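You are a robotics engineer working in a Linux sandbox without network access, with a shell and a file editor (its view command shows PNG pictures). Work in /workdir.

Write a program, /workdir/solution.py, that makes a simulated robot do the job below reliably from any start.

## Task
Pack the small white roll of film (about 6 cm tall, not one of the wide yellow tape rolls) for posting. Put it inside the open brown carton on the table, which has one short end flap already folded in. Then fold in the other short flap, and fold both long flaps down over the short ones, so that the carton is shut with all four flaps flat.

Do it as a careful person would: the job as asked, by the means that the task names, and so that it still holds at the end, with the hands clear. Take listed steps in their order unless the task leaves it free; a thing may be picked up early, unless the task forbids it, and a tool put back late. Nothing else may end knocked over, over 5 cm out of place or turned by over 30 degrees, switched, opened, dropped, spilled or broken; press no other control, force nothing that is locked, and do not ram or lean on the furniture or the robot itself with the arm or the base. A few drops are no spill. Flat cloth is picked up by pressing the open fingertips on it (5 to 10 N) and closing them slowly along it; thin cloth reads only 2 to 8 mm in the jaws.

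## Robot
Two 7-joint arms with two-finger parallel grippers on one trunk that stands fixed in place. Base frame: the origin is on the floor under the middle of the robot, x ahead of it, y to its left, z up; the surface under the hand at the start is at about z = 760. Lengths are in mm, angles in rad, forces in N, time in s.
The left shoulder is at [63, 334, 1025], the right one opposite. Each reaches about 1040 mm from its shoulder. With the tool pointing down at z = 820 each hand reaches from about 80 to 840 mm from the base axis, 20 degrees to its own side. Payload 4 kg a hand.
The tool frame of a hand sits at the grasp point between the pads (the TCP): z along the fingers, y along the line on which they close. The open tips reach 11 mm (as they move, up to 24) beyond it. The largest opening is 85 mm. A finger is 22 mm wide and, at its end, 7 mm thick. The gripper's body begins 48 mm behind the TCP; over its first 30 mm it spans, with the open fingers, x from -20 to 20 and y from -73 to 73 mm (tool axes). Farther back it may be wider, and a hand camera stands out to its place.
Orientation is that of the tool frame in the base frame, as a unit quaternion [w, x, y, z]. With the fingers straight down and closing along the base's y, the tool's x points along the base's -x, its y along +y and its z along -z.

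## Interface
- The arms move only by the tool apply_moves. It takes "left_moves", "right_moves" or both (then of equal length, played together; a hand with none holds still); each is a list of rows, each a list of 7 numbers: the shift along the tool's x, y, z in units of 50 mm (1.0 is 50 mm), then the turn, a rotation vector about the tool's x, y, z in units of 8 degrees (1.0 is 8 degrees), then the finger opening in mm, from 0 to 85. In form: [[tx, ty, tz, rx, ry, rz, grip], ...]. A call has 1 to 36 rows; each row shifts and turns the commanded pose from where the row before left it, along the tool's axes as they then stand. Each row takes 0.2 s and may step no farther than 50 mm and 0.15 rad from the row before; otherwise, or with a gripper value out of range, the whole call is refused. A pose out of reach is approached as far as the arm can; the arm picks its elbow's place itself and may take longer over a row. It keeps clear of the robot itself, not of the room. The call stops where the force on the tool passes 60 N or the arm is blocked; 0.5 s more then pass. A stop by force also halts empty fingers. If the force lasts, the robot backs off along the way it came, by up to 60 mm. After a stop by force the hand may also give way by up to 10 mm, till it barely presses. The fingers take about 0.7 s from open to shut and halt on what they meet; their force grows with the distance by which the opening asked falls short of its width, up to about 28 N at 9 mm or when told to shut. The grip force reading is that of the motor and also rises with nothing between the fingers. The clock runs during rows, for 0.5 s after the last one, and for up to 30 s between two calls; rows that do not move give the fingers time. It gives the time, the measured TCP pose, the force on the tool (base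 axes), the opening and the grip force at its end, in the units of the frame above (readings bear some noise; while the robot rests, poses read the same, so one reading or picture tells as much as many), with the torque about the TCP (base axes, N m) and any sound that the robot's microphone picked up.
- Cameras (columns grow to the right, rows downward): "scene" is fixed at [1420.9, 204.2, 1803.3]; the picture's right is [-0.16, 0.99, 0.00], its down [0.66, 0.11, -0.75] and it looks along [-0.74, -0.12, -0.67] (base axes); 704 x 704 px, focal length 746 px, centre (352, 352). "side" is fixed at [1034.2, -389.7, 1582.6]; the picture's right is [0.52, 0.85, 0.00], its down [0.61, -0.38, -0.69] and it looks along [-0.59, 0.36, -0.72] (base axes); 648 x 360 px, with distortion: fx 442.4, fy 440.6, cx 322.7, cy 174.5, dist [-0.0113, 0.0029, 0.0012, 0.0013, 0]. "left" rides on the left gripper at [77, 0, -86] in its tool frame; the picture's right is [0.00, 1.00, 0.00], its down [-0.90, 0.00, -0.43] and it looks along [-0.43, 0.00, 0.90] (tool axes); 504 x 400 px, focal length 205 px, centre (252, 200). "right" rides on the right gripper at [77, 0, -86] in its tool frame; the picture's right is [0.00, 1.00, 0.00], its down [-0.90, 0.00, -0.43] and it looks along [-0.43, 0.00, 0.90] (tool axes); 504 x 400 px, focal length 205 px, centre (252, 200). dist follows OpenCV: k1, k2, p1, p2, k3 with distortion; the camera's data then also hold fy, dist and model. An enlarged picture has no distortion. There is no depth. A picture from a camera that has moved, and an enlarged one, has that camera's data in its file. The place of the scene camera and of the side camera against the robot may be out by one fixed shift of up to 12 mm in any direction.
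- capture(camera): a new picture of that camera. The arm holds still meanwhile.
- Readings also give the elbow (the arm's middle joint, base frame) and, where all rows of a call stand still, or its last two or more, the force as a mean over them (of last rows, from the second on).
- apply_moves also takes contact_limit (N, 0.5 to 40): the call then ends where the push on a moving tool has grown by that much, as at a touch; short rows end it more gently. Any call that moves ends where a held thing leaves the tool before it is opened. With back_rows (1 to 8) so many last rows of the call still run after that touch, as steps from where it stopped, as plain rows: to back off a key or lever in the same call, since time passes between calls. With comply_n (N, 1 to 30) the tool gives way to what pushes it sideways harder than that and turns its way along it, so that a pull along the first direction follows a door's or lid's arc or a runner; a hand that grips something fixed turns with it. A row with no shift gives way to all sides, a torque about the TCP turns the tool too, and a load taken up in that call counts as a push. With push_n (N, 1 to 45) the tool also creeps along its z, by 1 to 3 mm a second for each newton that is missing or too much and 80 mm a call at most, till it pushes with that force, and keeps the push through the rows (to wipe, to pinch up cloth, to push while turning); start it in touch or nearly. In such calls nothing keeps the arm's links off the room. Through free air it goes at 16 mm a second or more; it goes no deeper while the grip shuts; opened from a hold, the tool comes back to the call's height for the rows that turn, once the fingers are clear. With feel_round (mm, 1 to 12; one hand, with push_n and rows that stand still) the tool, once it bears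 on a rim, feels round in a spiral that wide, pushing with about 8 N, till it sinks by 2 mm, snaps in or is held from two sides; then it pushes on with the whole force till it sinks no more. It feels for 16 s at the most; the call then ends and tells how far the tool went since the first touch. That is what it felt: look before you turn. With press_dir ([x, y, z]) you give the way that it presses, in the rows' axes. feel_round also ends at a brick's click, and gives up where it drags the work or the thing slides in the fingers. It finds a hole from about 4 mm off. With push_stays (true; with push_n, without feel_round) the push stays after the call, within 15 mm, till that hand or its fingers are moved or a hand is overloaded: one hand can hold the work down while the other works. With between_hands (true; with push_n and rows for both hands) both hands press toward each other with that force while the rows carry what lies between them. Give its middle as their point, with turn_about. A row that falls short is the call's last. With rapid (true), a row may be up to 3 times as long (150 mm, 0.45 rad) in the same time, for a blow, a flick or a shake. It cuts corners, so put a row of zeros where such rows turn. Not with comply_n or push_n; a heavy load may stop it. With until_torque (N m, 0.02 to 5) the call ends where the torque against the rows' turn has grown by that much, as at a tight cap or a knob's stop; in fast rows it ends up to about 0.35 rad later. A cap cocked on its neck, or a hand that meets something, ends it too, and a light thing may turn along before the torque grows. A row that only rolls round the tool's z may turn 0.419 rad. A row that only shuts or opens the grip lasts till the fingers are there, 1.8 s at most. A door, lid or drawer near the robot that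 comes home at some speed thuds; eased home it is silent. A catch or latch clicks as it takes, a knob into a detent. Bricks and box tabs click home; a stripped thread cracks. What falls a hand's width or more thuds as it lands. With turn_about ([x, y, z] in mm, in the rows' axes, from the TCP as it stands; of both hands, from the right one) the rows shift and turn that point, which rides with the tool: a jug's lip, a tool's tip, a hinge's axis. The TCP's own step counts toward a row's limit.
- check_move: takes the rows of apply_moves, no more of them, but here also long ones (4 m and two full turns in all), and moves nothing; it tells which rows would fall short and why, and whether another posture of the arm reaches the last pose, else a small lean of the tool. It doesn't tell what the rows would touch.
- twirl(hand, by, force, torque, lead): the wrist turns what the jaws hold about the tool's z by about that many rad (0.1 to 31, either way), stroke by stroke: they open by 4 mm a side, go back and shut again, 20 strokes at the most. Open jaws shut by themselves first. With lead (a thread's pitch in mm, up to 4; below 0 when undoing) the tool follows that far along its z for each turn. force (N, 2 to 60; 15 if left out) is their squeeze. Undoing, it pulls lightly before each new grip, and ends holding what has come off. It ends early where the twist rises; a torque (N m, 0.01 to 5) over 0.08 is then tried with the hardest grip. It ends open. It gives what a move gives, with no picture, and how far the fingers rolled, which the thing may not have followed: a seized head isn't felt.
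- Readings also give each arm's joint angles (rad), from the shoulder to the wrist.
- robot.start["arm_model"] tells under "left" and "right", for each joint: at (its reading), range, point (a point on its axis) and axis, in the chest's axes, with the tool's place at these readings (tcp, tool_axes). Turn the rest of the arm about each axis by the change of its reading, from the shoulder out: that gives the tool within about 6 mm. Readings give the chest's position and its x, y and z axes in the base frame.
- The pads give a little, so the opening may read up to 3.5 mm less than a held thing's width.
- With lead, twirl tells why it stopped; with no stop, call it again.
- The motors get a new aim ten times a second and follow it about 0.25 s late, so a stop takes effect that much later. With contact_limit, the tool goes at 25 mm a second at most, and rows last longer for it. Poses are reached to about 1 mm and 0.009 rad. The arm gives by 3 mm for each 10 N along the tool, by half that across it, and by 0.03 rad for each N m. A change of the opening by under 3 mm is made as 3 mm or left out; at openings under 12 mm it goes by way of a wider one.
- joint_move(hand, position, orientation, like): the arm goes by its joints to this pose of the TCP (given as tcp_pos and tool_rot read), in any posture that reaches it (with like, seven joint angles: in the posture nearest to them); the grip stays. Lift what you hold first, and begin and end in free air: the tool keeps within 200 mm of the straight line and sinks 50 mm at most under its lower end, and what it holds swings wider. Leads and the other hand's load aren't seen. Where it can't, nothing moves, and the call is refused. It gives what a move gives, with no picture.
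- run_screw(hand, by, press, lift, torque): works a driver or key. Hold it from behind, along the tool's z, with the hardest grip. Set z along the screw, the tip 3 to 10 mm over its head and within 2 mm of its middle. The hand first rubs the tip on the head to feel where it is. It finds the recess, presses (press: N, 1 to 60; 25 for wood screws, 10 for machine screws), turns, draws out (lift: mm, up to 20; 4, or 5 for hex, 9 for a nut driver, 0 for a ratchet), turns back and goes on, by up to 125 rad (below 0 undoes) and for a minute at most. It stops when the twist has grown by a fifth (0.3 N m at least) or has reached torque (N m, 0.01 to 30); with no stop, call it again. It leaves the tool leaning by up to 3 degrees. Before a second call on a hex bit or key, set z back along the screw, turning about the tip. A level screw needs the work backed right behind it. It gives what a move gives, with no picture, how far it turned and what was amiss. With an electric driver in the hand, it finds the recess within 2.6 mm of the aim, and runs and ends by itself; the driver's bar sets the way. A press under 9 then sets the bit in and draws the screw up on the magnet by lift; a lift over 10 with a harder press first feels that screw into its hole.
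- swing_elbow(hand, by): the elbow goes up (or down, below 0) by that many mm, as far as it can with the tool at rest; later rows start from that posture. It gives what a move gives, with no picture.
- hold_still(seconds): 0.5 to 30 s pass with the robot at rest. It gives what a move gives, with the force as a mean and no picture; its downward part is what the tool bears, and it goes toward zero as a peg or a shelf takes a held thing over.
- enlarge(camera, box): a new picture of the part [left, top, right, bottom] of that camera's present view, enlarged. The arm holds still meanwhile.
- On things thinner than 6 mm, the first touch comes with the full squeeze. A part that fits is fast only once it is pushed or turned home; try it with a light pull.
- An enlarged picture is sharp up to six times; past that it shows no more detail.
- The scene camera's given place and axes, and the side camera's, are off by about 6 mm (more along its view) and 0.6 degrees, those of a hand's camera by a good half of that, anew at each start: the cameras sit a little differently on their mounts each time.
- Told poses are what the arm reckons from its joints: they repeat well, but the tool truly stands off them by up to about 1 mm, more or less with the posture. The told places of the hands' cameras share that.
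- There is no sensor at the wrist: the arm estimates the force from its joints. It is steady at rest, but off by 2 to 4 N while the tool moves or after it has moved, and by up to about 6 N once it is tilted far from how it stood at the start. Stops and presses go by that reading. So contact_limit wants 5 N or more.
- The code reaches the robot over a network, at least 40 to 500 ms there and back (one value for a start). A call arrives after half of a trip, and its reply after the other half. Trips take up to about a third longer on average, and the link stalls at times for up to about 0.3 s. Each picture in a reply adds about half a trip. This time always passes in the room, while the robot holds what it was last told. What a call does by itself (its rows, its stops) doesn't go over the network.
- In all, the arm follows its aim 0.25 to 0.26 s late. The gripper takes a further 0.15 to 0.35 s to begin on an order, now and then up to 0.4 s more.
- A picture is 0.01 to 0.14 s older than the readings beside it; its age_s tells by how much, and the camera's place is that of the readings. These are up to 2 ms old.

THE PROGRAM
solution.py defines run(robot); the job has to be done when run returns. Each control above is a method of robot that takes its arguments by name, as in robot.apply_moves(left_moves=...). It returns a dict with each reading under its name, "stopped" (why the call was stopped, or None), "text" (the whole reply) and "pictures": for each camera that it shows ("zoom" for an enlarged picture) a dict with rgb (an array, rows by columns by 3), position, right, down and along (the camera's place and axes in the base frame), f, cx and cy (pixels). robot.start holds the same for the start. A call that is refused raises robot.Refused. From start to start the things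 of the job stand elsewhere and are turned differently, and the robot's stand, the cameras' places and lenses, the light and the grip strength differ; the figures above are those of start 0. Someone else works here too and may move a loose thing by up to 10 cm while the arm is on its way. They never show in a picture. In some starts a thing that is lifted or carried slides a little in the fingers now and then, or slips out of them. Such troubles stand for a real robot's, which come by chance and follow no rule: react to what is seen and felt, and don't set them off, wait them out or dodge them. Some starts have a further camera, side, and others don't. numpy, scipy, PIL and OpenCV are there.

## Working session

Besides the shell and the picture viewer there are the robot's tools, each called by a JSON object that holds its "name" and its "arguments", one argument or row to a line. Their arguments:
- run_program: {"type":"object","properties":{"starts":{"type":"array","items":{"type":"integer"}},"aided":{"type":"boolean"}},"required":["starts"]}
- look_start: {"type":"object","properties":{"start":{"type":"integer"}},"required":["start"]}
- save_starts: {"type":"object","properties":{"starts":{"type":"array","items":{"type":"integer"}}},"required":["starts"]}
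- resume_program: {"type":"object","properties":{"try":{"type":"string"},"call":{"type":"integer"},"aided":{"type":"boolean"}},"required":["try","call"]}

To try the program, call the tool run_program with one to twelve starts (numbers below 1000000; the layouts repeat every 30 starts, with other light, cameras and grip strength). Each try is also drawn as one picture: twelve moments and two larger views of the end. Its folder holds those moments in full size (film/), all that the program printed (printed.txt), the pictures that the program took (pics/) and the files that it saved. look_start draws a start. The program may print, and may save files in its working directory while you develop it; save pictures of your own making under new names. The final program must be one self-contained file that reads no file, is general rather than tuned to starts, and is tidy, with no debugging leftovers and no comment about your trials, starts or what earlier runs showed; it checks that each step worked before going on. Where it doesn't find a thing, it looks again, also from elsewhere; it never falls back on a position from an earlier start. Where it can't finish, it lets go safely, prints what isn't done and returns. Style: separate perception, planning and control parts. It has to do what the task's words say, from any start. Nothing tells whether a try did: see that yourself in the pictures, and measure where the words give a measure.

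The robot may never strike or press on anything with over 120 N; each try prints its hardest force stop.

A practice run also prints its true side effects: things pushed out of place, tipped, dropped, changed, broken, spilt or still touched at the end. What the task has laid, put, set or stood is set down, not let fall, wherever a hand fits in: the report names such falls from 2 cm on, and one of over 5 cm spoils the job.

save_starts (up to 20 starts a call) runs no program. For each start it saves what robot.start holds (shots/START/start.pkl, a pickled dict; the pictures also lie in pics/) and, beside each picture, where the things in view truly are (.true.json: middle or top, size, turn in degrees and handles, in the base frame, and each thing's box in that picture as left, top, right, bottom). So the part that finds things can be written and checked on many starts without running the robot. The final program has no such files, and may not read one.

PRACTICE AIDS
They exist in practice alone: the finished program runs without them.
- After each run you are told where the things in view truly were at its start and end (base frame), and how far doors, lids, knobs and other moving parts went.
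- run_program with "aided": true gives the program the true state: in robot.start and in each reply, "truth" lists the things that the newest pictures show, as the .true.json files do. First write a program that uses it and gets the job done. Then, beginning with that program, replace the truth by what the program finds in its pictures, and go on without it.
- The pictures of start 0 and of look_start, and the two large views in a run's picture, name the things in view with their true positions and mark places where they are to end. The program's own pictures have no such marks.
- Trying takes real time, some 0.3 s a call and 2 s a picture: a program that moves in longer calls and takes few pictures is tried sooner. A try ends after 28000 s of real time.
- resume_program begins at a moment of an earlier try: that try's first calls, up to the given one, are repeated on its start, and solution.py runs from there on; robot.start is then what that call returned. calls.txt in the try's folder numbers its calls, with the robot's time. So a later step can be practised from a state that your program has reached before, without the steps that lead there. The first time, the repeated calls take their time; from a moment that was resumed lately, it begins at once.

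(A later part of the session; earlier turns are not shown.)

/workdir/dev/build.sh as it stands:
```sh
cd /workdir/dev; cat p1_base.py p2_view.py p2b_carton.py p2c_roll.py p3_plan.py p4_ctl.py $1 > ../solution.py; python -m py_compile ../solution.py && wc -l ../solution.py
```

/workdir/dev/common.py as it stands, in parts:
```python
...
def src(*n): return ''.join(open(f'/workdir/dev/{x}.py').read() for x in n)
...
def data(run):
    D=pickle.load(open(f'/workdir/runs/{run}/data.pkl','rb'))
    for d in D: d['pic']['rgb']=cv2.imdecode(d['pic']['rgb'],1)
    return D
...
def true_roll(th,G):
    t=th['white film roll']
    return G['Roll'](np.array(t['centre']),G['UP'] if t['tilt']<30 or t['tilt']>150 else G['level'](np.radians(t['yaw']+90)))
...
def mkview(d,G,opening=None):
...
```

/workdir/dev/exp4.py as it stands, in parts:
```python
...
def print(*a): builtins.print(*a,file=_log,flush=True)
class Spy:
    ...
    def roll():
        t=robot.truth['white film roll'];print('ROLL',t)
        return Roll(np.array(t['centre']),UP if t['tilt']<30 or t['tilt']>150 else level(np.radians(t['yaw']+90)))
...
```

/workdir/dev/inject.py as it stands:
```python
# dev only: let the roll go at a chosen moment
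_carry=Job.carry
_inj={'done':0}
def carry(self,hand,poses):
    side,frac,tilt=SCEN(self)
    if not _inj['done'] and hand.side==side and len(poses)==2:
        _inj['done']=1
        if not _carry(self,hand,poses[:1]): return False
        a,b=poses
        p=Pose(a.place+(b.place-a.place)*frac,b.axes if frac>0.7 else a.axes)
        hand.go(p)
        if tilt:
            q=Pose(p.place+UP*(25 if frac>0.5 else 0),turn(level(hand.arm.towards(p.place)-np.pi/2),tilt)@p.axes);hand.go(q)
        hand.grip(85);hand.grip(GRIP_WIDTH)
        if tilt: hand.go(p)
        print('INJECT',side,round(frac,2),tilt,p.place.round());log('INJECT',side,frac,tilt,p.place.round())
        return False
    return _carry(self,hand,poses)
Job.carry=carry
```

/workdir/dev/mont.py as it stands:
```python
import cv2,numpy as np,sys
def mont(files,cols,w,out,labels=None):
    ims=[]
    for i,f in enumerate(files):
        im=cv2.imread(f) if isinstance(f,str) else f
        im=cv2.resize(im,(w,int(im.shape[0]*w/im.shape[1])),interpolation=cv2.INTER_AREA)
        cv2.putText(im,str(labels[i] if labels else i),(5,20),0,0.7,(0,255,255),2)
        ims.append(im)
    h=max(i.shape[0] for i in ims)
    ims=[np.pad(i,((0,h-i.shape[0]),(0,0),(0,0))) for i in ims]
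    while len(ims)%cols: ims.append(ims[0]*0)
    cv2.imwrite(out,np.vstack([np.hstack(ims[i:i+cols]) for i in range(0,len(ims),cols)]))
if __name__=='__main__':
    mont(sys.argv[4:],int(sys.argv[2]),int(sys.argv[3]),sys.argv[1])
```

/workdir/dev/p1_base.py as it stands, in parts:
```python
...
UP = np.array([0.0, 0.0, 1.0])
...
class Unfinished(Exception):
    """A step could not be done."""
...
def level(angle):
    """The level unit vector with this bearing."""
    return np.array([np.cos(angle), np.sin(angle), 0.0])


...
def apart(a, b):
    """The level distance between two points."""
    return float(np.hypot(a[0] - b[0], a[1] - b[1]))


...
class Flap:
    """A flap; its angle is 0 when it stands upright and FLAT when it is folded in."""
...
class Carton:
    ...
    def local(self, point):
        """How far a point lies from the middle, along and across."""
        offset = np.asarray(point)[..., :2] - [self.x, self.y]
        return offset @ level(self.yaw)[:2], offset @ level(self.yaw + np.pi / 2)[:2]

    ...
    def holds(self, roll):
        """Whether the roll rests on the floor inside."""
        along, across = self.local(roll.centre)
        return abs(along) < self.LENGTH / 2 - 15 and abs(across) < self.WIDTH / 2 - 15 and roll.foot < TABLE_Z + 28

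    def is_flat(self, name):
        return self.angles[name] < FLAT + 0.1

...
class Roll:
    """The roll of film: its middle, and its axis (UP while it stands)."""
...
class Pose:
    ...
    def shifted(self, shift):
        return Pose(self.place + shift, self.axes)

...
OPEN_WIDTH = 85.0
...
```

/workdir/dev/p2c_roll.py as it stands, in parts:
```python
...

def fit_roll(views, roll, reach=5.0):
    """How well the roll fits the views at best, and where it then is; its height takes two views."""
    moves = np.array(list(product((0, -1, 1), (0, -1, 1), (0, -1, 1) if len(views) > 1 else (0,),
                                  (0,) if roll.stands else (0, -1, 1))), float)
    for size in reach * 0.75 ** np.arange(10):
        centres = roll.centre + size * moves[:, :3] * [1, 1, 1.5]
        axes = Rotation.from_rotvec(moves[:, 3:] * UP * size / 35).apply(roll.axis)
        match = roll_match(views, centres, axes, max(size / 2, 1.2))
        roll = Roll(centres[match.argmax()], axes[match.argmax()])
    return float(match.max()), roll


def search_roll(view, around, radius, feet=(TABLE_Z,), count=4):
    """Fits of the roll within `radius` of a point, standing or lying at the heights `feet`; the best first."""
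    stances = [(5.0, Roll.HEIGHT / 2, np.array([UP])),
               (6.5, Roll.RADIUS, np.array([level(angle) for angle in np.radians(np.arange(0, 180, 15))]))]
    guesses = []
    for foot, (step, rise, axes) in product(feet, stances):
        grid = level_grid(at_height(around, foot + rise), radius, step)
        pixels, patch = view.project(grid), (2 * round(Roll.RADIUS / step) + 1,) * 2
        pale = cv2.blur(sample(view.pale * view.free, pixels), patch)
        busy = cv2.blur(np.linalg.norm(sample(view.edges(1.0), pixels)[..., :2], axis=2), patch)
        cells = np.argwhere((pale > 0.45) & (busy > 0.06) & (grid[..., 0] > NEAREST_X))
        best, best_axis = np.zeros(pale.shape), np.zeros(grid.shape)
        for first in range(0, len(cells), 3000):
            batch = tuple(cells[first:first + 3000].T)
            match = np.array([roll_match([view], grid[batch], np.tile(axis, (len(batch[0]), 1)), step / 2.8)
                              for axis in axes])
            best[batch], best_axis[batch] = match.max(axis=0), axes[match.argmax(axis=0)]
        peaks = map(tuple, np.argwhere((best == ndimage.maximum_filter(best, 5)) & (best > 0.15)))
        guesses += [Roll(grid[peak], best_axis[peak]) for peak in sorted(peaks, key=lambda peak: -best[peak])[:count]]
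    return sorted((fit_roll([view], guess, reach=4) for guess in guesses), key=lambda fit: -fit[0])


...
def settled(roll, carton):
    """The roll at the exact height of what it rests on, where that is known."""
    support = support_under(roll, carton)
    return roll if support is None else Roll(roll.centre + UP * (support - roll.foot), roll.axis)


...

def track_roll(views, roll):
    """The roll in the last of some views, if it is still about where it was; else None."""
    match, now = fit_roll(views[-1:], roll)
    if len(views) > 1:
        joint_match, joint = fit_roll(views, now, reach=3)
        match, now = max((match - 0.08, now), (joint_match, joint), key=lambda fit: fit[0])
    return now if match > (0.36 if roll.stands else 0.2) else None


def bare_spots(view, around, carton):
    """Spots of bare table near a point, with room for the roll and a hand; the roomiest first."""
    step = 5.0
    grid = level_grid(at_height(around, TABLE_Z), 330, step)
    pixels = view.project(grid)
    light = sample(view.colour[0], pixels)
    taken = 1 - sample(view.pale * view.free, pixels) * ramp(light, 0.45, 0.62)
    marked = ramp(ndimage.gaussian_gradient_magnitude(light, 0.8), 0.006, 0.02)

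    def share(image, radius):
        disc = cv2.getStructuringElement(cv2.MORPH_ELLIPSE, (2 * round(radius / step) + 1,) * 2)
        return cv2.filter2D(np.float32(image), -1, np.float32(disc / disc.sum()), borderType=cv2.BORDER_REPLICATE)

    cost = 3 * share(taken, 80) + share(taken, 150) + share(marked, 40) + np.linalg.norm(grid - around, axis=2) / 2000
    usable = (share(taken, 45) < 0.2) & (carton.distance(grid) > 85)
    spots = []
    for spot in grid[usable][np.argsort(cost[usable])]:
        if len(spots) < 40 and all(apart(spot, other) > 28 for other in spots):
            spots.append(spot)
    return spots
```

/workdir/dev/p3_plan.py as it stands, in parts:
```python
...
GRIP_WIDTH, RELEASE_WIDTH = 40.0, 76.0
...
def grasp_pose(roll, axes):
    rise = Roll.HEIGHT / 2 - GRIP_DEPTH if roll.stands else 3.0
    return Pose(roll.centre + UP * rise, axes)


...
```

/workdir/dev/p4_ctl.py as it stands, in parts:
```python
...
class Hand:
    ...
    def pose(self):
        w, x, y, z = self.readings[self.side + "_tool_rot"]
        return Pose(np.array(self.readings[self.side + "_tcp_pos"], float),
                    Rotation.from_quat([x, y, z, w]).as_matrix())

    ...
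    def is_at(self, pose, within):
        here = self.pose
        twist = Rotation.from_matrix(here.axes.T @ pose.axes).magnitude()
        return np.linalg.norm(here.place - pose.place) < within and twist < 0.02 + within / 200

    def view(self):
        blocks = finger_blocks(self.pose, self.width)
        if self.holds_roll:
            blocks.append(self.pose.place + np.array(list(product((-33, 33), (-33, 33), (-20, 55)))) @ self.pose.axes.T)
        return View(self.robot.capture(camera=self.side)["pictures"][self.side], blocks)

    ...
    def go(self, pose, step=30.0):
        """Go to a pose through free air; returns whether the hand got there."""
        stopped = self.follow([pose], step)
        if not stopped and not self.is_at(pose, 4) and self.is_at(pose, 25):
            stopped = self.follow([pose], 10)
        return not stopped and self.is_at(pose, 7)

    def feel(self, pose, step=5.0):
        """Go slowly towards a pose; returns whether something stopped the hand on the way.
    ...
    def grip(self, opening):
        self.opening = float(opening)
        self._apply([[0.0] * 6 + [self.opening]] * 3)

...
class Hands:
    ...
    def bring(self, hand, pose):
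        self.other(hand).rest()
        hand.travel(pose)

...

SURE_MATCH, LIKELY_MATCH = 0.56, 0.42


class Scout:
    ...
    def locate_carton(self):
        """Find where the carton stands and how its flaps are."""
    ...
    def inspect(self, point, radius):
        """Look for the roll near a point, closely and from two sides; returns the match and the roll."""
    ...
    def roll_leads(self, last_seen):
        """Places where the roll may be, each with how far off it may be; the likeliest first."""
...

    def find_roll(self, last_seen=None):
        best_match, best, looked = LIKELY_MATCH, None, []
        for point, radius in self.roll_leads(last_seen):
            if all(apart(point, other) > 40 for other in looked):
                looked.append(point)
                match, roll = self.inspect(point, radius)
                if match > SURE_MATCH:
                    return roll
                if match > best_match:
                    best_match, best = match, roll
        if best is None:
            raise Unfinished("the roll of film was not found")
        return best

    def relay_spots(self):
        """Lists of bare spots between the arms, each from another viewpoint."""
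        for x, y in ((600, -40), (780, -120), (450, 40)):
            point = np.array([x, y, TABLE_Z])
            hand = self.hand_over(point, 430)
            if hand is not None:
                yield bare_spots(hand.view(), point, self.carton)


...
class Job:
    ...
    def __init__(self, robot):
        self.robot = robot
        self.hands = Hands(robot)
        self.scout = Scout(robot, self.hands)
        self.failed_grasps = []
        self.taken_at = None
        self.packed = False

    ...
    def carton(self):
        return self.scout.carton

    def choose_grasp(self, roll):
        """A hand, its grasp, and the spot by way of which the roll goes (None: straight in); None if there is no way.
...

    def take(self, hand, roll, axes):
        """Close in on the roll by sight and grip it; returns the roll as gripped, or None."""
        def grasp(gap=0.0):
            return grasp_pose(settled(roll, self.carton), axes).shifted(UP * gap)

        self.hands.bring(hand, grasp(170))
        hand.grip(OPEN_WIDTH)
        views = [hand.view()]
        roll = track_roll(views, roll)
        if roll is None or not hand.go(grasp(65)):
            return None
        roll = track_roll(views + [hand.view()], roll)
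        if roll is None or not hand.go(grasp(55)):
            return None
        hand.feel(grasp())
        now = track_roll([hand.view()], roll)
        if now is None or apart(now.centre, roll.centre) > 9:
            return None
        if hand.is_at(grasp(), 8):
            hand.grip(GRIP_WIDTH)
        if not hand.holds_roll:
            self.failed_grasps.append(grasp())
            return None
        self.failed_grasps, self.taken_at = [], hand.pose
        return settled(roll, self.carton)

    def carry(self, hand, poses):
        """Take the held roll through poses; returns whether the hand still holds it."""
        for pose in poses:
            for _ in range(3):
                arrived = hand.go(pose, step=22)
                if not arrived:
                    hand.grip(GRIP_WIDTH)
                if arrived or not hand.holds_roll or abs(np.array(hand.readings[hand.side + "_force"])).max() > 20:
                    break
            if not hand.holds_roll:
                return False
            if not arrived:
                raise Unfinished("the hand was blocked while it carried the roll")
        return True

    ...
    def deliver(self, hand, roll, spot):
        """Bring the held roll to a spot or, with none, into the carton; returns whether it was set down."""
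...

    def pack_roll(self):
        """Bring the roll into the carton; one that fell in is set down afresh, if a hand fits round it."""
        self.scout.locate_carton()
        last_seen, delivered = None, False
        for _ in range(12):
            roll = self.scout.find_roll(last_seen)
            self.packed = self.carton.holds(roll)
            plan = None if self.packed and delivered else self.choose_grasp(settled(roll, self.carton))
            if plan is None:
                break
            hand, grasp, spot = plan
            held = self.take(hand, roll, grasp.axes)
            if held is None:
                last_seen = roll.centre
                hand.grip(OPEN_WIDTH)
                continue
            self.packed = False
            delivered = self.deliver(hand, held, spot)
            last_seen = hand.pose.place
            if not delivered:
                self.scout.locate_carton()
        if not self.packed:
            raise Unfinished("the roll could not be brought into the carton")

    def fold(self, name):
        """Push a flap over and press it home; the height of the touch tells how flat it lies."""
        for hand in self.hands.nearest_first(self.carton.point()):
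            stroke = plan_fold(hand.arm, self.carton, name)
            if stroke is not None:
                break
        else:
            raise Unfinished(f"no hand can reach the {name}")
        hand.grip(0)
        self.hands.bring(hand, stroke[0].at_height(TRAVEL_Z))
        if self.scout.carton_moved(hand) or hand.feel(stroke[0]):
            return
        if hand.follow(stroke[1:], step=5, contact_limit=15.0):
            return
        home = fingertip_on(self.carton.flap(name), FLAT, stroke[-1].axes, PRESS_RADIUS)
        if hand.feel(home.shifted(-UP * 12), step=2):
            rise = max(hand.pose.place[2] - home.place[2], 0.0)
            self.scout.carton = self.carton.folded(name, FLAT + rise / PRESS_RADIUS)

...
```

View /workdir/dev/a.png

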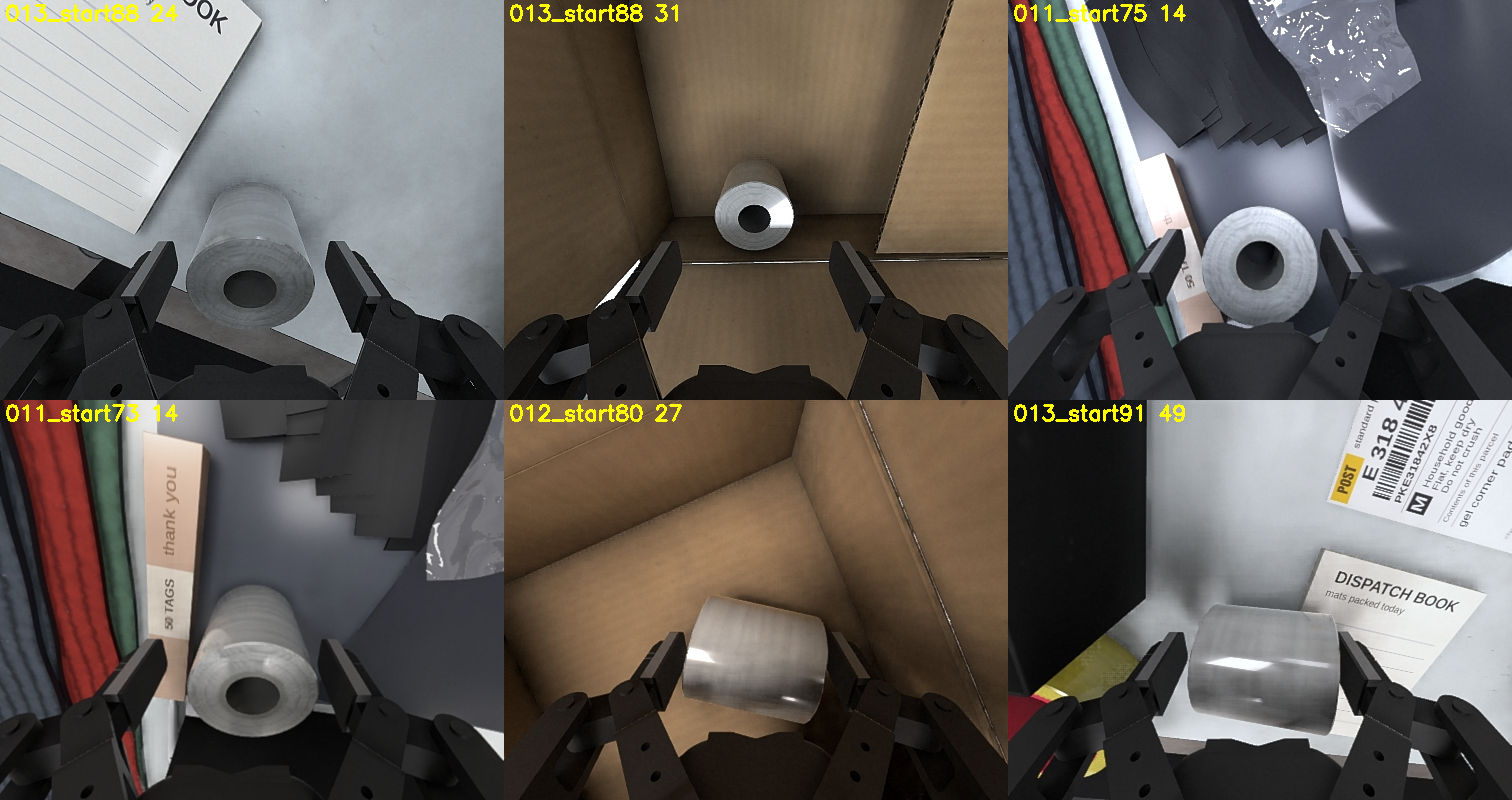

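```bash
cd /workdir/dev; python - <<'E'
s=open('p2c_roll.py').read()
a=s.index('def fit_roll');b=s.index('    for size in reach')
s=s[:a]+'''def fit_roll(views, roll, reach=5.0, keep_height=False):
    """How well the roll fits the views at best, and where it then is."""
    either = (0, -1, 1)
    moves = np.array(list(product(either, either, (0,) if keep_height else either, (0,) if roll.stands else either)), float)
'''+s[b:]
s=s.replace("fit_roll([view], guess, reach=4) for","fit_roll([view], guess, reach=4, keep_height=True) for")
a=s.index('def track_roll');b=s.index('def bare_spots')
s=s[:a]+'''def track_roll(views, roll):
    """The roll in the last of some views, if it is still about where it was; else None.

    The earlier views help to tell its height, unless it has moved since.
    """
    match, now = fit_roll(views[-1:], roll, keep_height=True)
    if fit_roll(views[-1:], now, reach=3)[0] < 0.32:
        return None
    if len(views) > 1:
        joint_match, joint = fit_roll(views, now, reach=3)
        if joint_match > match - 0.08:
            return joint
    return now


'''+s[b:]
open('p2c_roll.py','w').write(s)
E
cat > t16.py <<'E'
from common import *
exec(src('p1_base','p2_view','p2b_carton','p2c_roll','p3_plan'))
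rng=np.random.default_rng(0)
res={0:[],1:[],2:[]}
def tr(v,r):
    m,n=fit_roll([v],r,keep_height=True)
    return fit_roll([v],n,reach=3)[0],n
for run in sorted(os.path.basename(os.path.dirname(f)) for f in glob.glob('/workdir/runs/01[123]*/data.pkl')):
    D=data(run);k=0
    for i,d in enumerate(D[:60]):
        k=k+1 if d['tag']=='take' else 0
        if not k: continue
        v=mkview(d,globals());r=true_roll(d['truth'],globals())
        m,f=tr(v,Roll(r.centre+rng.uniform(-1,1,3)*[4,4,10],r.axis))
        off=[tr(v,Roll(r.centre+level(a)*L,r.axis)) for a,L in zip(rng.uniform(0,7,4),(15,22,32,60))]
        res[k-1].append((m,max([o[0] for o in off if apart(o[1].centre,r.centre)>11]+[0]),r.stands,run,i))
for k,v in res.items():
    print(k,len(v),'true low S',[(round(a[0],2),a[3],a[4]) for a in sorted(x for x in v if x[2])[:4]])
    print(k,'true low L',[(round(a[0],2),a[3],a[4]) for a in sorted(x for x in v if not x[2])[:8]])
    print(k,'false high',[(round(a[1],2),bool(a[2])) for a in sorted(v,key=lambda x:-x[1])[:8]])
E
python t16.py
```

```text
0 70 true low S [(0.63, '013_start88', 22), (0.64, '011_start78', 17), (0.64, '011_start68', 17), (0.65, '011_start76', 25)]
0 true low L [(0.47, '013_start91', 47), (0.51, '013_start94', 33), (0.74, '012_start80', 25), (0.86, '013_start83', 25)]
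0 false high [(0.52, False), (0.32, False), (0.28, False), (0.27, False), (0.17, True), (0.14, True), (0.14, True), (0.13, True)]
1 70 true low S [(0.59, '013_start88', 31), (0.63, '013_start88', 18), (0.68, '013_start92', 26), (0.7, '013_start92', 34)]
1 true low L [(0.38, '013_start91', 48), (0.47, '013_start94', 34), (0.72, '012_start80', 26), (0.81, '013_start83', 26)]
1 false high [(0.54, False), (0.32, False), (0.31, False), (0.26, False), (0.19, True), (0.18, True), (0.18, True), (0.17, True)]
2 70 true low S [(0.41, '013_start88', 19), (0.43, '011_start7', 27), (0.47, '011_start69', 19), (0.5, '011_start65', 19)]
2 true low L [(0.14, '013_start94', 35), (0.36, '012_start80', 27), (0.4, '013_start91', 49), (0.49, '013_start83', 27)]
2 false high [(0.76, True), (0.76, True), (0.75, True), (0.62, True), (0.56, True), (0.5, True), (0.5, True), (0.44, True)]
```

```bash
cd /workdir/dev; python - <<'E'
s=open('p2c_roll.py').read()
a=s.index('def track_roll');b=s.index('def bare_spots')
s=s[:a]+'''def track_roll(views, roll):
    """The roll in the last of some views, if it is still about where it was; else None.

    The earlier views help to place it, unless it has moved since.
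    """
    match, now = fit_roll(views[-1:], roll)
    if match < 0.32:
        return None
    joint_match, joint = fit_roll(views, now, reach=3)
    return joint if joint_match > match - 0.08 else now


'''+s[b:]
open('p2c_roll.py','w').write(s)
E
cat > t16.py <<'E'
from common import *
exec(src('p1_base','p2_view','p2b_carton','p2c_roll','p3_plan'))
rng=np.random.default_rng(0)
res={0:[],1:[],2:[]}
for run in sorted(os.path.basename(os.path.dirname(f)) for f in glob.glob('/workdir/runs/01[123]*/data.pkl')):
    D=data(run);k=0
    for i,d in enumerate(D[:60]):
        k=k+1 if d['tag']=='take' else 0
        if not k: continue
        v=mkview(d,globals());r=true_roll(d['truth'],globals())
        vs=[pv,v] if k==2 else [v];pv=v
        f=track_roll(vs,Roll(r.centre+rng.uniform(-1,1,3)*[4,4,10],r.axis))
        off=[track_roll([v],Roll(r.centre+level(a)*L,r.axis)) for a,L in zip(rng.uniform(0,7,4),(15,22,32,60))]
        res[k-1].append((apart(f.centre,r.centre) if f else 99,abs(f.centre[2]-r.centre[2]) if f else 0,max([apart(o.centre,r.centre) for o in off if o]+[0]),r.stands,run,i))
for k,v in res.items():
    print(k,len(v),'median',np.median([a[0] for a in v]),'worst',[(round(a[0]),bool(a[3]),a[4],a[5]) for a in sorted(v,key=lambda a:-a[0])[:6]])
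    print('  z',np.sort([a[1] for a in v])[-8:].round())
    print('  off',[(round(a[2]),bool(a[3])) for a in sorted(v,key=lambda x:-x[2])[:8]])
E
python t16.py
```

```text
0 70 median 2.724447969771184 worst [(7, False, '013_start91', 47), (7, True, '011_start75', 12), (6, True, '011_start76', 25), (6, True, '011_start78', 17), (6, True, '011_start76', 17), (6, True, '011_start7', 25)]
  z [ 9.  9.  9. 10. 10. 10. 11. 16.]
  off [(21, False), (18, False), (11, True), (8, False), (7, True), (7, True), (7, True), (6, True)]
1 70 median 2.5436138196484697 worst [(6, True, '011_start75', 13), (6, True, '011_start73', 13), (6, False, '013_start91', 48), (6, True, '011_start7', 26), (6, True, '011_start73', 18), (5, True, '011_start7', 18)]
  z [ 7.  7.  8.  8.  8.  9. 11. 19.]
  off [(14, False), (8, True), (6, True), (6, True), (6, True), (5, True), (5, True), (5, True)]
2 70 median 2.690602658036804 worst [(99, False, '012_start80', 27), (99, False, '013_start94', 35), (12, True, '013_start88', 19), (6, True, '011_start73', 14), (6, True, '011_start7', 27), (5, True, '011_start7', 19)]
  z [ 7.  7.  7.  8.  9.  9. 10. 16.]
  off [(23, True), (16, True), (15, True), (15, True), (7, True), (7, True), (7, True), (7, True)]
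```

```bash
cd /workdir/dev; python - <<'E'
s=open('p1_base.py').read()
s=s.replace('''    def is_flat(self, name):''','''    def opens_under(self, point):
        """Whether what falls from a point lands inside."""
        along, across = self.local(point)
        return 25 < self.LENGTH / 2 + along < self.LENGTH - Flap.LENGTH - 10 and abs(across) < self.WIDTH / 2 - 25

    def is_flat(self, name):''')
open('p1_base.py','w').write(s)

s=open('p4_ctl.py').read()
s=s.replace("SURE_MATCH, LIKELY_MATCH = 0.56, 0.42","""SURE_MATCH, LIKELY_MATCH = 0.56, 0.42
SURE_INSIDE = 0.35          # less will do inside the carton, where nothing else is pale""")
a=s.index('    def find_roll');b=s.index('    def relay_spots')
s=s[:a]+'''    def find_roll(self, last_seen=None):
        """The roll, or None if it shows nowhere."""
        best_match, best, looked = LIKELY_MATCH, None, []
        for point, radius in self.roll_leads(last_seen):
            if all(apart(point, other) > 40 for other in looked):
                looked.append(point)
                match, roll = self.inspect(point, radius)
                if match > SURE_MATCH or (match > SURE_INSIDE and self.carton.holds(roll)):
                    return roll
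                if match > best_match:
                    best_match, best = match, roll
        return best

'''+s[b:]
a=s.index('    def take(');b=s.index('    def carry(')
s=s[:a]+'''    def take(self, hand, roll, axes):
        """Close in on the roll by sight and grip it; returns the roll as gripped, or None.

        Losing sight of it ends the approach, unless it was lost and found again in this very place.
        """
        def grasp(gap=0.0):
            return grasp_pose(settled(roll, self.carton), axes).shifted(UP * gap)

        def look(views):
            return track_roll(views, roll) or (roll if shaded else None)

        shaded = self.lost_at is not None and apart(self.lost_at, roll.centre) < 12
        self.lost_at, views = roll.centre, []
        self.hands.bring(hand, grasp(170))
        hand.grip(OPEN_WIDTH)
        for gap in (65, 55):
            views.append(hand.view())
            roll = look(views)
            if roll is None or not hand.go(grasp(gap)):
                return None
        hand.feel(grasp())
        now = look([hand.view()])
        if now is None or apart(now.centre, roll.centre) > 9:
            return None
        self.lost_at = None
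        if hand.is_at(grasp(), 8):
            hand.grip(GRIP_WIDTH)
        if not hand.holds_roll:
            self.failed_grasps.append(grasp())
            return None
        self.failed_grasps, self.taken_at = [], hand.pose
        return settled(roll, self.carton)

'''+s[b:]
s=s.replace("        self.taken_at = None\n","        self.lost_at = None\n        self.taken_at = None\n")
a=s.index('    def pack_roll');b=s.index('    def fold(')
s=s[:a]+'''    def pack_roll(self):
        """Bring the roll into the carton; one that fell in is set down afresh, if a hand fits round it."""
        self.scout.locate_carton()
        last_seen, delivered, tries_inside = None, False, 0
        for _ in range(16):
            roll = self.scout.find_roll(last_seen)
            if roll is None:
                return self.account_for_roll(last_seen)
            self.packed = self.carton.holds(roll)
            tries_inside += self.packed
            done = self.packed and (delivered or tries_inside > 3)
            plan = None if done else self.choose_grasp(settled(roll, self.carton))
            if plan is None:
                break
            hand, grasp, spot = plan
            held = self.take(hand, roll, grasp.axes)
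            if held is None:
                last_seen, delivered = roll.centre, False
                hand.grip(OPEN_WIDTH)
                continue
            self.packed = False
            delivered = self.deliver(hand, held, spot)
            last_seen = hand.pose.place
            if not delivered:
                self.scout.locate_carton()
        if not self.packed:
            raise Unfinished("the roll could not be brought into the carton")

    def account_for_roll(self, last_seen):
        """A roll that shows nowhere can only be under the folded flap if it was last within the carton's walls."""
        self.packed = last_seen is not None and self.carton.opens_under(last_seen)
        if not self.packed:
            raise Unfinished("the roll of film was not found")
        print("The roll went into the carton and is nowhere outside it; the folded flap hides it.")

'''+s[b:]
open('p4_ctl.py','w').write(s)
E
cat > scen.py <<'E'
def SCEN(job):
    k=int(job.robot.start['pictures']['scene']['rgb'].sum())
    return 'left',(0.0,0.2,0.3,0.4,0.55,0.8)[k%6],(0,0.7)[k//6%2]
E
sh build.sh "spy.py inject.py scen.py"
```

```text
1359 ../solution.py
```

{"name": "run_program", "arguments": {
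  "starts": [60,63,66,70,71,74,77,85],
  "aided": true
}}

```text
start 60: the program ran to its end; ended at 268 s after 122 calls; force stops 0; side effects: none; picture: runs/014_start60/film.png
truly, at the start (base frame, mm): white film roll middle [678.0, 415.0, 792.0], turned -90.0 degrees; mailer carton middle [407.0, -222.0, 796.0], turned 118.0 degrees; mailer carton left flap middle [483.0, -362.0, 893.0], turned to 7.0 degrees (shut -90.0, open 60.0); mailer carton front flap middle [520.0, -161.0, 897.0], turned to 6.0 degrees (shut -90.0, open 60.0); mailer carton back flap middle [296.0, -282.0, 898.0], turned to 4.0 degrees (shut -90.0, open 60.0); mailer carton right flap middle [364.0, -142.0, 832.0], turned to -90.0 degrees (shut -90.0, open 60.0); shipping label middle [505.0, 115.0, 761.0], its own corners [[464.0, 52.0, 761.0], [540.0, 48.0, 761.0], [546.0, 178.0, 761.0], [470.0, 182.0, 761.0]], 100% lying open; dispatch pad middle [370.0, 130.0, 764.0], turned -94.0 degrees
truly, at the end (base frame, mm): white film roll middle [410.0, -284.0, 794.0], turned 119.0 degrees; mailer carton middle [407.0, -222.0, 796.0], turned 119.0 degrees; mailer carton left flap middle [451.0, -302.0, 832.0], turned to -90.0 degrees (shut -90.0, open 60.0); mailer carton front flap middle [461.0, -193.0, 837.0], turned to -90.0 degrees (shut -90.0, open 60.0); mailer carton back flap middle [353.0, -251.0, 837.0], turned to -90.0 degrees (shut -90.0, open 60.0); yellow parcel tape middle [336.0, 434.0, 784.0], turned -90.0 degrees; white ballpoint pen middle [382.0, 491.0, 766.0], turned -93.0 degrees; black divider board middle [472.0, 397.0, 835.0], turned -111.0 degrees
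truly, parts that move: mailer carton left flap turns from -90 (shut) to 60 (open) degrees: 7 at the start, -90 to 7 on the way, -90 at the end; mailer carton front flap turns from -90 (shut) to 60 (open) degrees: 6 at the start, -90 to 6.1 on the way, -90 at the end; mailer carton back flap turns from -90 (shut) to 60 (open) degrees: 4 at the start, -90 to 4 on the way, -90 at the end; mailer carton right flap turns from -90 (shut) to 60 (open) degrees: -90 at the start, -90 to -90 on the way, -90 at the end; stapler arm turns from 0 (shut) to 9 (open) degrees: -0 at the start, -0 to -0 on the way, -0 at the end
INJECT left 0.0 0 [ 679.  411. 1057.]
The roll is packed and the carton is shut.

start 63: the program ran to its end; ended at 343 s after 155 calls; force stops 0; side effects: none; picture: runs/014_start63/film.png
truly, at the start (base frame, mm): white film roll middle [778.0, 415.0, 792.0], turned -90.0 degrees; mailer carton middle [575.0, -383.0, 796.0], turned 132.0 degrees; mailer carton left flap middle [682.0, -501.0, 893.0], turned to 7.0 degrees (shut -90.0, open 60.0); mailer carton front flap middle [670.0, -297.0, 897.0], turned to 6.0 degrees (shut -90.0, open 60.0); mailer carton back flap middle [482.0, -468.0, 898.0], turned to 4.0 degrees (shut -90.0, open 60.0); mailer carton right flap middle [514.0, -316.0, 832.0], turned to -90.0 degrees (shut -90.0, open 60.0); black divider board middle [572.0, 397.0, 835.0], turned -111.0 degrees; yellow parcel tape middle [436.0, 434.0, 784.0], turned -90.0 degrees; amber parcel tape middle [418.0, 329.0, 782.0], turned -90.0 degrees; white ballpoint pen middle [482.0, 491.0, 766.0], turned -93.0 degrees; mat grip pack middle [569.0, 435.0, 776.0], turned -93.0 degrees; mat grip pack middle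 [571.0, 390.0, 776.0], turned -93.0 degrees; mat grip pack middle [561.0, 346.0, 776.0], turned -93.0 degrees; black grip box middle [597.0, 367.0, 797.0], turned -93.0 degrees; mat grip pack middle [569.0, 345.0, 768.0], turned -93.0 degrees; mat grip pack middle [563.0, 301.0, 776.0], turned -93.0 degrees
truly, at the end (base frame, mm): white film roll middle [602.0, -404.0, 797.0], turned 176.0 degrees; mailer carton middle [575.0, -383.0, 796.0], turned 132.0 degrees; mailer carton left flap middle [636.0, -450.0, 832.0], turned to -90.0 degrees (shut -90.0, open 60.0); mailer carton front flap middle [621.0, -342.0, 837.0], turned to -90.0 degrees (shut -90.0, open 60.0); mailer carton back flap middle [530.0, -424.0, 837.0], turned to -90.0 degrees (shut -90.0, open 60.0)
truly, parts that move: mailer carton left flap turns from -90 (shut) to 60 (open) degrees: 7 at the start, -90 to 7 on the way, -90 at the end; mailer carton front flap turns from -90 (shut) to 60 (open) degrees: 6 at the start, -90 to 6.1 on the way, -90 at the end; mailer carton back flap turns from -90 (shut) to 60 (open) degrees: 4 at the start, -90 to 4 on the way, -90 at the end; mailer carton right flap turns from -90 (shut) to 60 (open) degrees: -90 at the start, -90 to -90 on the way, -90 at the end; stapler arm turns from 0 (shut) to 9 (open) degrees: -0 at the start, -0 to -0 on the way, -0 at the end; parcel scale tare button slides from 0 (shut) to 2 (open) mm: -0 at the start, -0 to -0 on the way, -0 at the end
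INJECT left 0.2 0 [741. 322. 917.]
The roll is packed and the carton is shut.

start 66: the program ran to its end; ended at 363 s after 157 calls; force stops 0; side effects: none; picture: runs/014_start66/film.png
truly, at the start (base frame, mm): white film roll middle [828.0, 215.0, 792.0], turned -90.0 degrees; mailer carton middle [575.0, -354.0, 796.0], turned 165.0 degrees; mailer carton left flap middle [729.0, -396.0, 893.0], turned to 7.0 degrees (shut -90.0, open 60.0); mailer carton front flap middle [609.0, -230.0, 897.0], turned to 6.0 degrees (shut -90.0, open 60.0); mailer carton back flap middle [542.0, -476.0, 898.0], turned to 4.0 degrees (shut -90.0, open 60.0); mailer carton right flap middle [487.0, -330.0, 832.0], turned to -90.0 degrees (shut -90.0, open 60.0); amber parcel tape middle [468.0, 129.0, 782.0], turned -90.0 degrees; dispatch pad middle [520.0, -70.0, 764.0], turned -94.0 degrees; black divider board middle [622.0, 197.0, 835.0], turned -112.0 degrees; mat grip pack middle [613.0, 101.0, 776.0], turned -93.0 degrees
truly, at the end (base frame, mm): white film roll middle [636.0, -347.0, 794.0], turned 19.0 degrees; mailer carton middle [575.0, -354.0, 796.0], turned 165.0 degrees; mailer carton left flap middle [663.0, -378.0, 832.0], turned to -90.0 degrees (shut -90.0, open 60.0); mailer carton front flap middle [591.0, -295.0, 837.0], turned to -90.0 degrees (shut -90.0, open 60.0); mailer carton back flap middle [559.0, -413.0, 837.0], turned to -90.0 degrees (shut -90.0, open 60.0)
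truly, parts that move: mailer carton left flap turns from -90 (shut) to 60 (open) degrees: 7 at the start, -90 to 7 on the way, -90 at the end; mailer carton front flap turns from -90 (shut) to 60 (open) degrees: 6 at the start, -90 to 6.1 on the way, -90 at the end; mailer carton back flap turns from -90 (shut) to 60 (open) degrees: 4 at the start, -90 to 4 on the way, -90 at the end; mailer carton right flap turns from -90 (shut) to 60 (open) degrees: -90 at the start, -90 to -90 on the way, -90 at the end; stapler arm turns from 0 (shut) to 9 (open) degrees: -0 at the start, -0 to -0 on the way, -0 at the end; parcel scale tare button slides from 0 (shut) to 2 (open) mm: -0 at the start, -0 to -0 on the way, -0 at the end
INJECT left 0.3 0.7 [737. 130. 917.]
The roll is packed and the carton is shut.

start 70: the program ran to its end; ended at 400 s after 179 calls; force stops 0; side effects: none; picture: runs/014_start70/film.png
truly, at the start (base frame, mm): white film roll middle [828.0, 215.0, 792.0], turned -90.0 degrees; mailer carton middle [503.0, -357.0, 796.0], turned -93.0 degrees; mailer carton left flap middle [512.0, -198.0, 893.0], turned to 7.0 degrees (shut -90.0, open 60.0); mailer carton front flap middle [375.0, -349.0, 897.0], turned to 6.0 degrees (shut -90.0, open 60.0); mailer carton back flap middle [629.0, -365.0, 898.0], turned to 4.0 degrees (shut -90.0, open 60.0); dispatch pad middle [520.0, -70.0, 764.0], turned -94.0 degrees; shipping label middle [655.0, -85.0, 761.0], its own corners [[614.0, -148.0, 761.0], [690.0, -152.0, 761.0], [696.0, -22.0, 761.0], [620.0, -18.0, 761.0]], 100% lying open; mat grip pack middle [613.0, 101.0, 776.0], turned -93.0 degrees; amber parcel tape middle [468.0, 129.0, 782.0], turned -90.0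 degrees; black divider board middle [622.0, 197.0, 835.0], turned -112.0 degrees; mat grip pack middle [611.0, 146.0, 776.0], turned -93.0 degrees; mailer carton right flap middle [498.0, -448.0, 832.0], turned to -90.0 degrees (shut -90.0, open 60.0); mat grip pack middle [619.0, 145.0, 768.0], turned -93.0 degrees; black grip box middle [647.0, 167.0, 797.0], turned -93.0 degrees; mat grip pack middle [621.0, 190.0, 776.0], turned -93.0 degrees; mat grip pack middle [617.0, 190.0, 768.0], turned -93.0 degrees
truly, at the end (base frame, mm): white film roll middle [504.0, -295.0, 797.0], turned 163.0 degrees; mailer carton middle [503.0, -357.0, 796.0], turned -93.0 degrees; mailer carton front flap middle [442.0, -353.0, 837.0], turned to -90.0 degrees (shut -90.0, open 60.0); mailer carton back flap middle [565.0, -361.0, 837.0], turned to -90.0 degrees (shut -90.0, open 60.0); mailer carton right flap middle [498.0, -448.0, 832.0], turned to -90.0 degrees (shut -90.0, open 60.0)
truly, parts that move: mailer carton left flap turns from -90 (shut) to 60 (open) degrees: 7 at the start, -90 to 7 on the way, -90 at the end; mailer carton front flap turns from -90 (shut) to 60 (open) degrees: 6 at the start, -90 to 6.1 on the way, -90 at the end; mailer carton back flap turns from -90 (shut) to 60 (open) degrees: 4 at the start, -90 to 4 on the way, -90 at the end; mailer carton right flap turns from -90 (shut) to 60 (open) degrees: -90 at the start, -90 to -90 on the way, -90 at the end; top drawer unit drawer slides from 0 (shut) to 455 (open) mm: 0 at the start, 0 to 0 on the way, 0 at the end
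The roll is packed and the carton is shut.

start 71: the program ran to its end; ended at 378 s after 157 calls; force stops 0; side effects: none; picture: runs/014_start71/film.png
truly, at the start (base frame, mm): white film roll middle [828.0, 265.0, 792.0], turned -90.0 degrees; mailer carton middle [508.0, -500.0, 796.0], turned 94.0 degrees; mailer carton left flap middle [518.0, -659.0, 893.0], turned to 7.0 degrees (shut -90.0, open 60.0); mailer carton front flap middle [636.0, -492.0, 897.0], turned to 6.0 degrees (shut -90.0, open 60.0); mailer carton back flap middle [382.0, -508.0, 898.0], turned to 4.0 degrees (shut -90.0, open 60.0); white ballpoint pen middle [533.0, 341.0, 766.0], turned -93.0 degrees; black divider board middle [622.0, 247.0, 835.0], turned -112.0 degrees; yellow parcel tape middle [486.0, 284.0, 784.0], turned -90.0 degrees; mailer carton right flap middle [502.0, -409.0, 832.0], turned to -90.0 degrees (shut -90.0, open 60.0); mat grip pack middle [620.0, 284.0, 776.0], turned -93.0 degrees; white ballpoint pen middle [683.0, 322.0, 766.0], turned -91.0 degrees; mat grip pack middle [621.0, 240.0, 776.0], turned -93.0 degrees; black grip box middle [647.0, 217.0, 797.0], turned -93.0 degrees; amber parcel tape middle [468.0, 179.0, 782.0], turned -90.0 degrees; mat grip pack middle [611.0, 196.0, 776.0], turned -93.0 degrees; grey doormat middle [719.0, 656.0, 775.0], its own corners [[334.0, 951.0, 730.0], [330.0, 433.0, 731.0], [1113.0, 376.0, 778.0], [1129.0, 861.0, 778.0]], 100% lying open
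truly, at the end (base frame, mm): white film roll middle [511.0, -564.0, 794.0], turned -132.0 degrees; mailer carton middle [508.0, -500.0, 796.0], turned 94.0 degrees; mailer carton left flap middle [514.0, -591.0, 832.0], turned to -90.0 degrees (shut -90.0, open 60.0); mailer carton front flap middle [569.0, -496.0, 837.0], turned to -90.0 degrees (shut -90.0, open 60.0); mailer carton back flap middle [447.0, -504.0, 837.0], turned to -90.0 degrees (shut -90.0, open 60.0)
truly, parts that move: mailer carton left flap turns from -90 (shut) to 60 (open) degrees: 7 at the start, -90 to 7 on the way, -90 at the end; mailer carton front flap turns from -90 (shut) to 60 (open) degrees: 6 at the start, -90 to 6.1 on the way, -90 at the end; mailer carton back flap turns from -90 (shut) to 60 (open) degrees: 4 at the start, -90 to 4 on the way, -90 at the end; mailer carton right flap turns from -90 (shut) to 60 (open) degrees: -90 at the start, -90 to -90 on the way, -90 at the end; stapler arm turns from 0 (shut) to 9 (open) degrees: -0 at the start, -0 to -0 on the way, -0 at the end
INJECT left 0.3 0.7 [776. 141. 917.]
The roll is packed and the carton is shut.

start 74: the program ran to its end; ended at 479 s after 214 calls; force stops 0; side effects: none; picture: runs/014_start74/film.png
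truly, at the start (base frame, mm): white film roll middle [828.0, 265.0, 792.0], turned -90.0 degrees; mailer carton middle [559.0, -505.0, 796.0], turned 26.0 degrees; mailer carton left flap middle [416.0, -575.0, 893.0], turned to 7.0 degrees (shut -90.0, open 60.0); mailer carton front flap middle [616.0, -620.0, 897.0], turned to 6.0 degrees (shut -90.0, open 60.0); mailer carton back flap middle [503.0, -392.0, 898.0], turned to 4.0 degrees (shut -90.0, open 60.0); dispatch pad middle [520.0, -20.0, 764.0], turned -94.0 degrees; shipping label middle [655.0, -35.0, 761.0], its own corners [[614.0, -98.0, 761.0], [690.0, -102.0, 761.0], [696.0, 28.0, 761.0], [620.0, 32.0, 761.0]], 100% lying open; mat grip pack middle [613.0, 151.0, 776.0], turned -93.0 degrees; amber parcel tape middle [468.0, 179.0, 782.0], turned -90.0 degrees; black divider board middle [622.0, 247.0, 835.0], turned -111.0 degrees; mat grip pack middle [611.0, 196.0, 776.0], turned -93.0 degrees; mat grip pack middle [619.0, 195.0, 768.0], turned -93.0 degrees; black grip box middle [647.0, 217.0, 797.0], turned -93.0 degrees; mat grip pack middle [621.0, 240.0, 776.0], turned -93.0 degrees; mat grip pack middle [617.0, 240.0, 768.0], turned -93.0 degrees; orange crayon marker middle [709.0, 206.0, 774.0], turned 177.0 degrees
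truly, at the end (base frame, mm): mailer carton middle [559.0, -505.0, 796.0], turned 26.0 degrees; mailer carton left flap middle [477.0, -545.0, 832.0], turned to -90.0 degrees (shut -90.0, open 60.0); mailer carton front flap middle [586.0, -560.0, 837.0], turned to -90.0 degrees (shut -90.0, open 60.0); mailer carton back flap middle [532.0, -450.0, 837.0], turned to -90.0 degrees (shut -90.0, open 60.0)
truly, parts that move: mailer carton left flap turns from -90 (shut) to 60 (open) degrees: 7 at the start, -90 to 7 on the way, -90 at the end; mailer carton front flap turns from -90 (shut) to 60 (open) degrees: 6 at the start, -90 to 6.1 on the way, -90 at the end; mailer carton back flap turns from -90 (shut) to 60 (open) degrees: 4 at the start, -90 to 4 on the way, -90 at the end; mailer carton right flap turns from -90 (shut) to 60 (open) degrees: -90 at the start, -90 to -90 on the way, -90 at the end; top drawer unit drawer slides from 0 (shut) to 455 (open) mm: 0 at the start, 0 to 0 on the way, 0 at the end; stapler arm turns from 0 (shut) to 9 (open) degrees: -0 at the start, -0 to -0 on the way, -0 at the end
INJECT left 0.4 0 [752.  99. 916.]
The roll is packed and the carton is shut.

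start 77: the program ran to its end; ended at 1547 s after 619 calls; force stops 0; side effects: none; picture: runs/014_start77/film.png
truly, at the start (base frame, mm): white film roll middle [678.0, 415.0, 792.0], turned -90.0 degrees; mailer carton middle [535.0, -356.0, 796.0], turned -100.0 degrees; mailer carton left flap middle [564.0, -199.0, 893.0], turned to 7.0 degrees (shut -90.0, open 60.0); mailer carton front flap middle [409.0, -333.0, 897.0], turned to 6.0 degrees (shut -90.0, open 60.0); mailer carton back flap middle [659.0, -379.0, 898.0], turned to 4.0 degrees (shut -90.0, open 60.0); mailer carton right flap middle [518.0, -446.0, 832.0], turned to -90.0 degrees (shut -90.0, open 60.0); shipping label middle [505.0, 115.0, 761.0], its own corners [[464.0, 52.0, 761.0], [540.0, 48.0, 761.0], [546.0, 178.0, 761.0], [470.0, 182.0, 761.0]], 100% lying open; dispatch pad middle [370.0, 130.0, 764.0], turned -94.0 degrees; used dark mailer middle [751.0, 189.0, 765.0], its own corners [[585.0, 90.0, 763.0], [910.0, 50.0, 760.0], [900.0, 285.0, 769.0], [610.0, 360.0, 761.0]], 100% lying open; mat grip pack middle [463.0, 301.0, 776.0], turned -93.0 degrees
truly, at the end (base frame, mm): white film roll middle [641.0, 313.0, 789.0], turned -74.0 degrees; mailer carton middle [535.0, -356.0, 796.0], turned -100.0 degrees; mailer carton left flap middle [564.0, -199.0, 893.0], turned to 7.0 degrees (shut -90.0, open 60.0); mailer carton front flap middle [409.0, -333.0, 897.0], turned to 6.0 degrees (shut -90.0, open 60.0); mailer carton back flap middle [659.0, -379.0, 898.0], turned to 4.0 degrees (shut -90.0, open 60.0); yellow parcel tape middle [336.0, 434.0, 784.0], turned -90.0 degrees; black divider board middle [468.0, 400.0, 835.0], turned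 -112.0 degrees
truly, parts that move: mailer carton left flap turns from -90 (shut) to 60 (open) degrees: 7 at the start, 7 to 7 on the way, 7 at the end; mailer carton front flap turns from -90 (shut) to 60 (open) degrees: 6 at the start, 6 to 6 on the way, 6 at the end; mailer carton back flap turns from -90 (shut) to 60 (open) degrees: 4 at the start, 4 to 4 on the way, 4 at the end; mailer carton right flap turns from -90 (shut) to 60 (open) degrees: -90 at the start, -90 to -90 on the way, -90 at the end; stapler arm turns from 0 (shut) to 9 (open) degrees: -0 at the start, -0 to -0 on the way, -0 at the end; parcel scale tare button slides from 0 (shut) to 2 (open) mm: -0 at the start, -0 to -0 on the way, -0 at the end
INJECT left 0.2 0.7 [661. 322. 917.]
Stopped: the roll could not be brought into the carton. Not done: put the roll into the carton; fold the second short flap; fold the first long flap; fold the second long flap.

start 85: the program ran to its end; ended at 372 s after 156 calls; force stops 0; side effects: none; picture: runs/014_start85/film.png
truly, at the start (base frame, mm): white film roll middle [778.0, 315.0, 792.0], turned -90.0 degrees; mailer carton middle [650.0, -279.0, 796.0], turned -65.0 degrees; mailer carton left flap middle [584.0, -134.0, 893.0], turned to 7.0 degrees (shut -90.0, open 60.0); mailer carton front flap middle [533.0, -333.0, 897.0], turned to 6.0 degrees (shut -90.0, open 60.0); mailer carton back flap middle [765.0, -227.0, 898.0], turned to 4.0 degrees (shut -90.0, open 60.0); dispatch pad middle [470.0, 30.0, 764.0], turned -94.0 degrees; mailer carton right flap middle [688.0, -362.0, 832.0], turned to -90.0 degrees (shut -90.0, open 60.0); amber parcel tape middle [418.0, 229.0, 782.0], turned -90.0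 degrees; black divider board middle [572.0, 297.0, 835.0], turned -112.0 degrees; mat grip pack middle [563.0, 201.0, 776.0], turned -93.0 degrees; shipping label middle [605.0, 15.0, 761.0], its own corners [[564.0, -48.0, 761.0], [640.0, -52.0, 761.0], [646.0, 78.0, 761.0], [570.0, 82.0, 761.0]], 100% lying open; mat grip pack middle [561.0, 246.0, 776.0], turned -93.0 degrees
truly, at the end (base frame, mm): white film roll middle [623.0, -227.0, 797.0], turned 132.0 degrees; mailer carton middle [650.0, -279.0, 796.0], turned -65.0 degrees; mailer carton left flap middle [612.0, -196.0, 832.0], turned to -90.0 degrees (shut -90.0, open 60.0); mailer carton front flap middle [594.0, -305.0, 837.0], turned to -90.0 degrees (shut -90.0, open 60.0); mailer carton back flap middle [706.0, -254.0, 837.0], turned to -90.0 degrees (shut -90.0, open 60.0)
truly, parts that move: mailer carton left flap turns from -90 (shut) to 60 (open) degrees: 7 at the start, -90 to 7 on the way, -90 at the end; mailer carton front flap turns from -90 (shut) to 60 (open) degrees: 6 at the start, -90 to 6.1 on the way, -90 at the end; mailer carton back flap turns from -90 (shut) to 60 (open) degrees: 4 at the start, -90 to 4 on the way, -90 at the end; mailer carton right flap turns from -90 (shut) to 60 (open) degrees: -90 at the start, -90 to -90 on the way, -90 at the end; stapler arm turns from 0 (shut) to 9 (open) degrees: -0 at the start, -0 to -0 on the way, -0 at the end
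INJECT left 0.0 0 [777. 311. 917.]
The roll is packed and the carton is shut.
```

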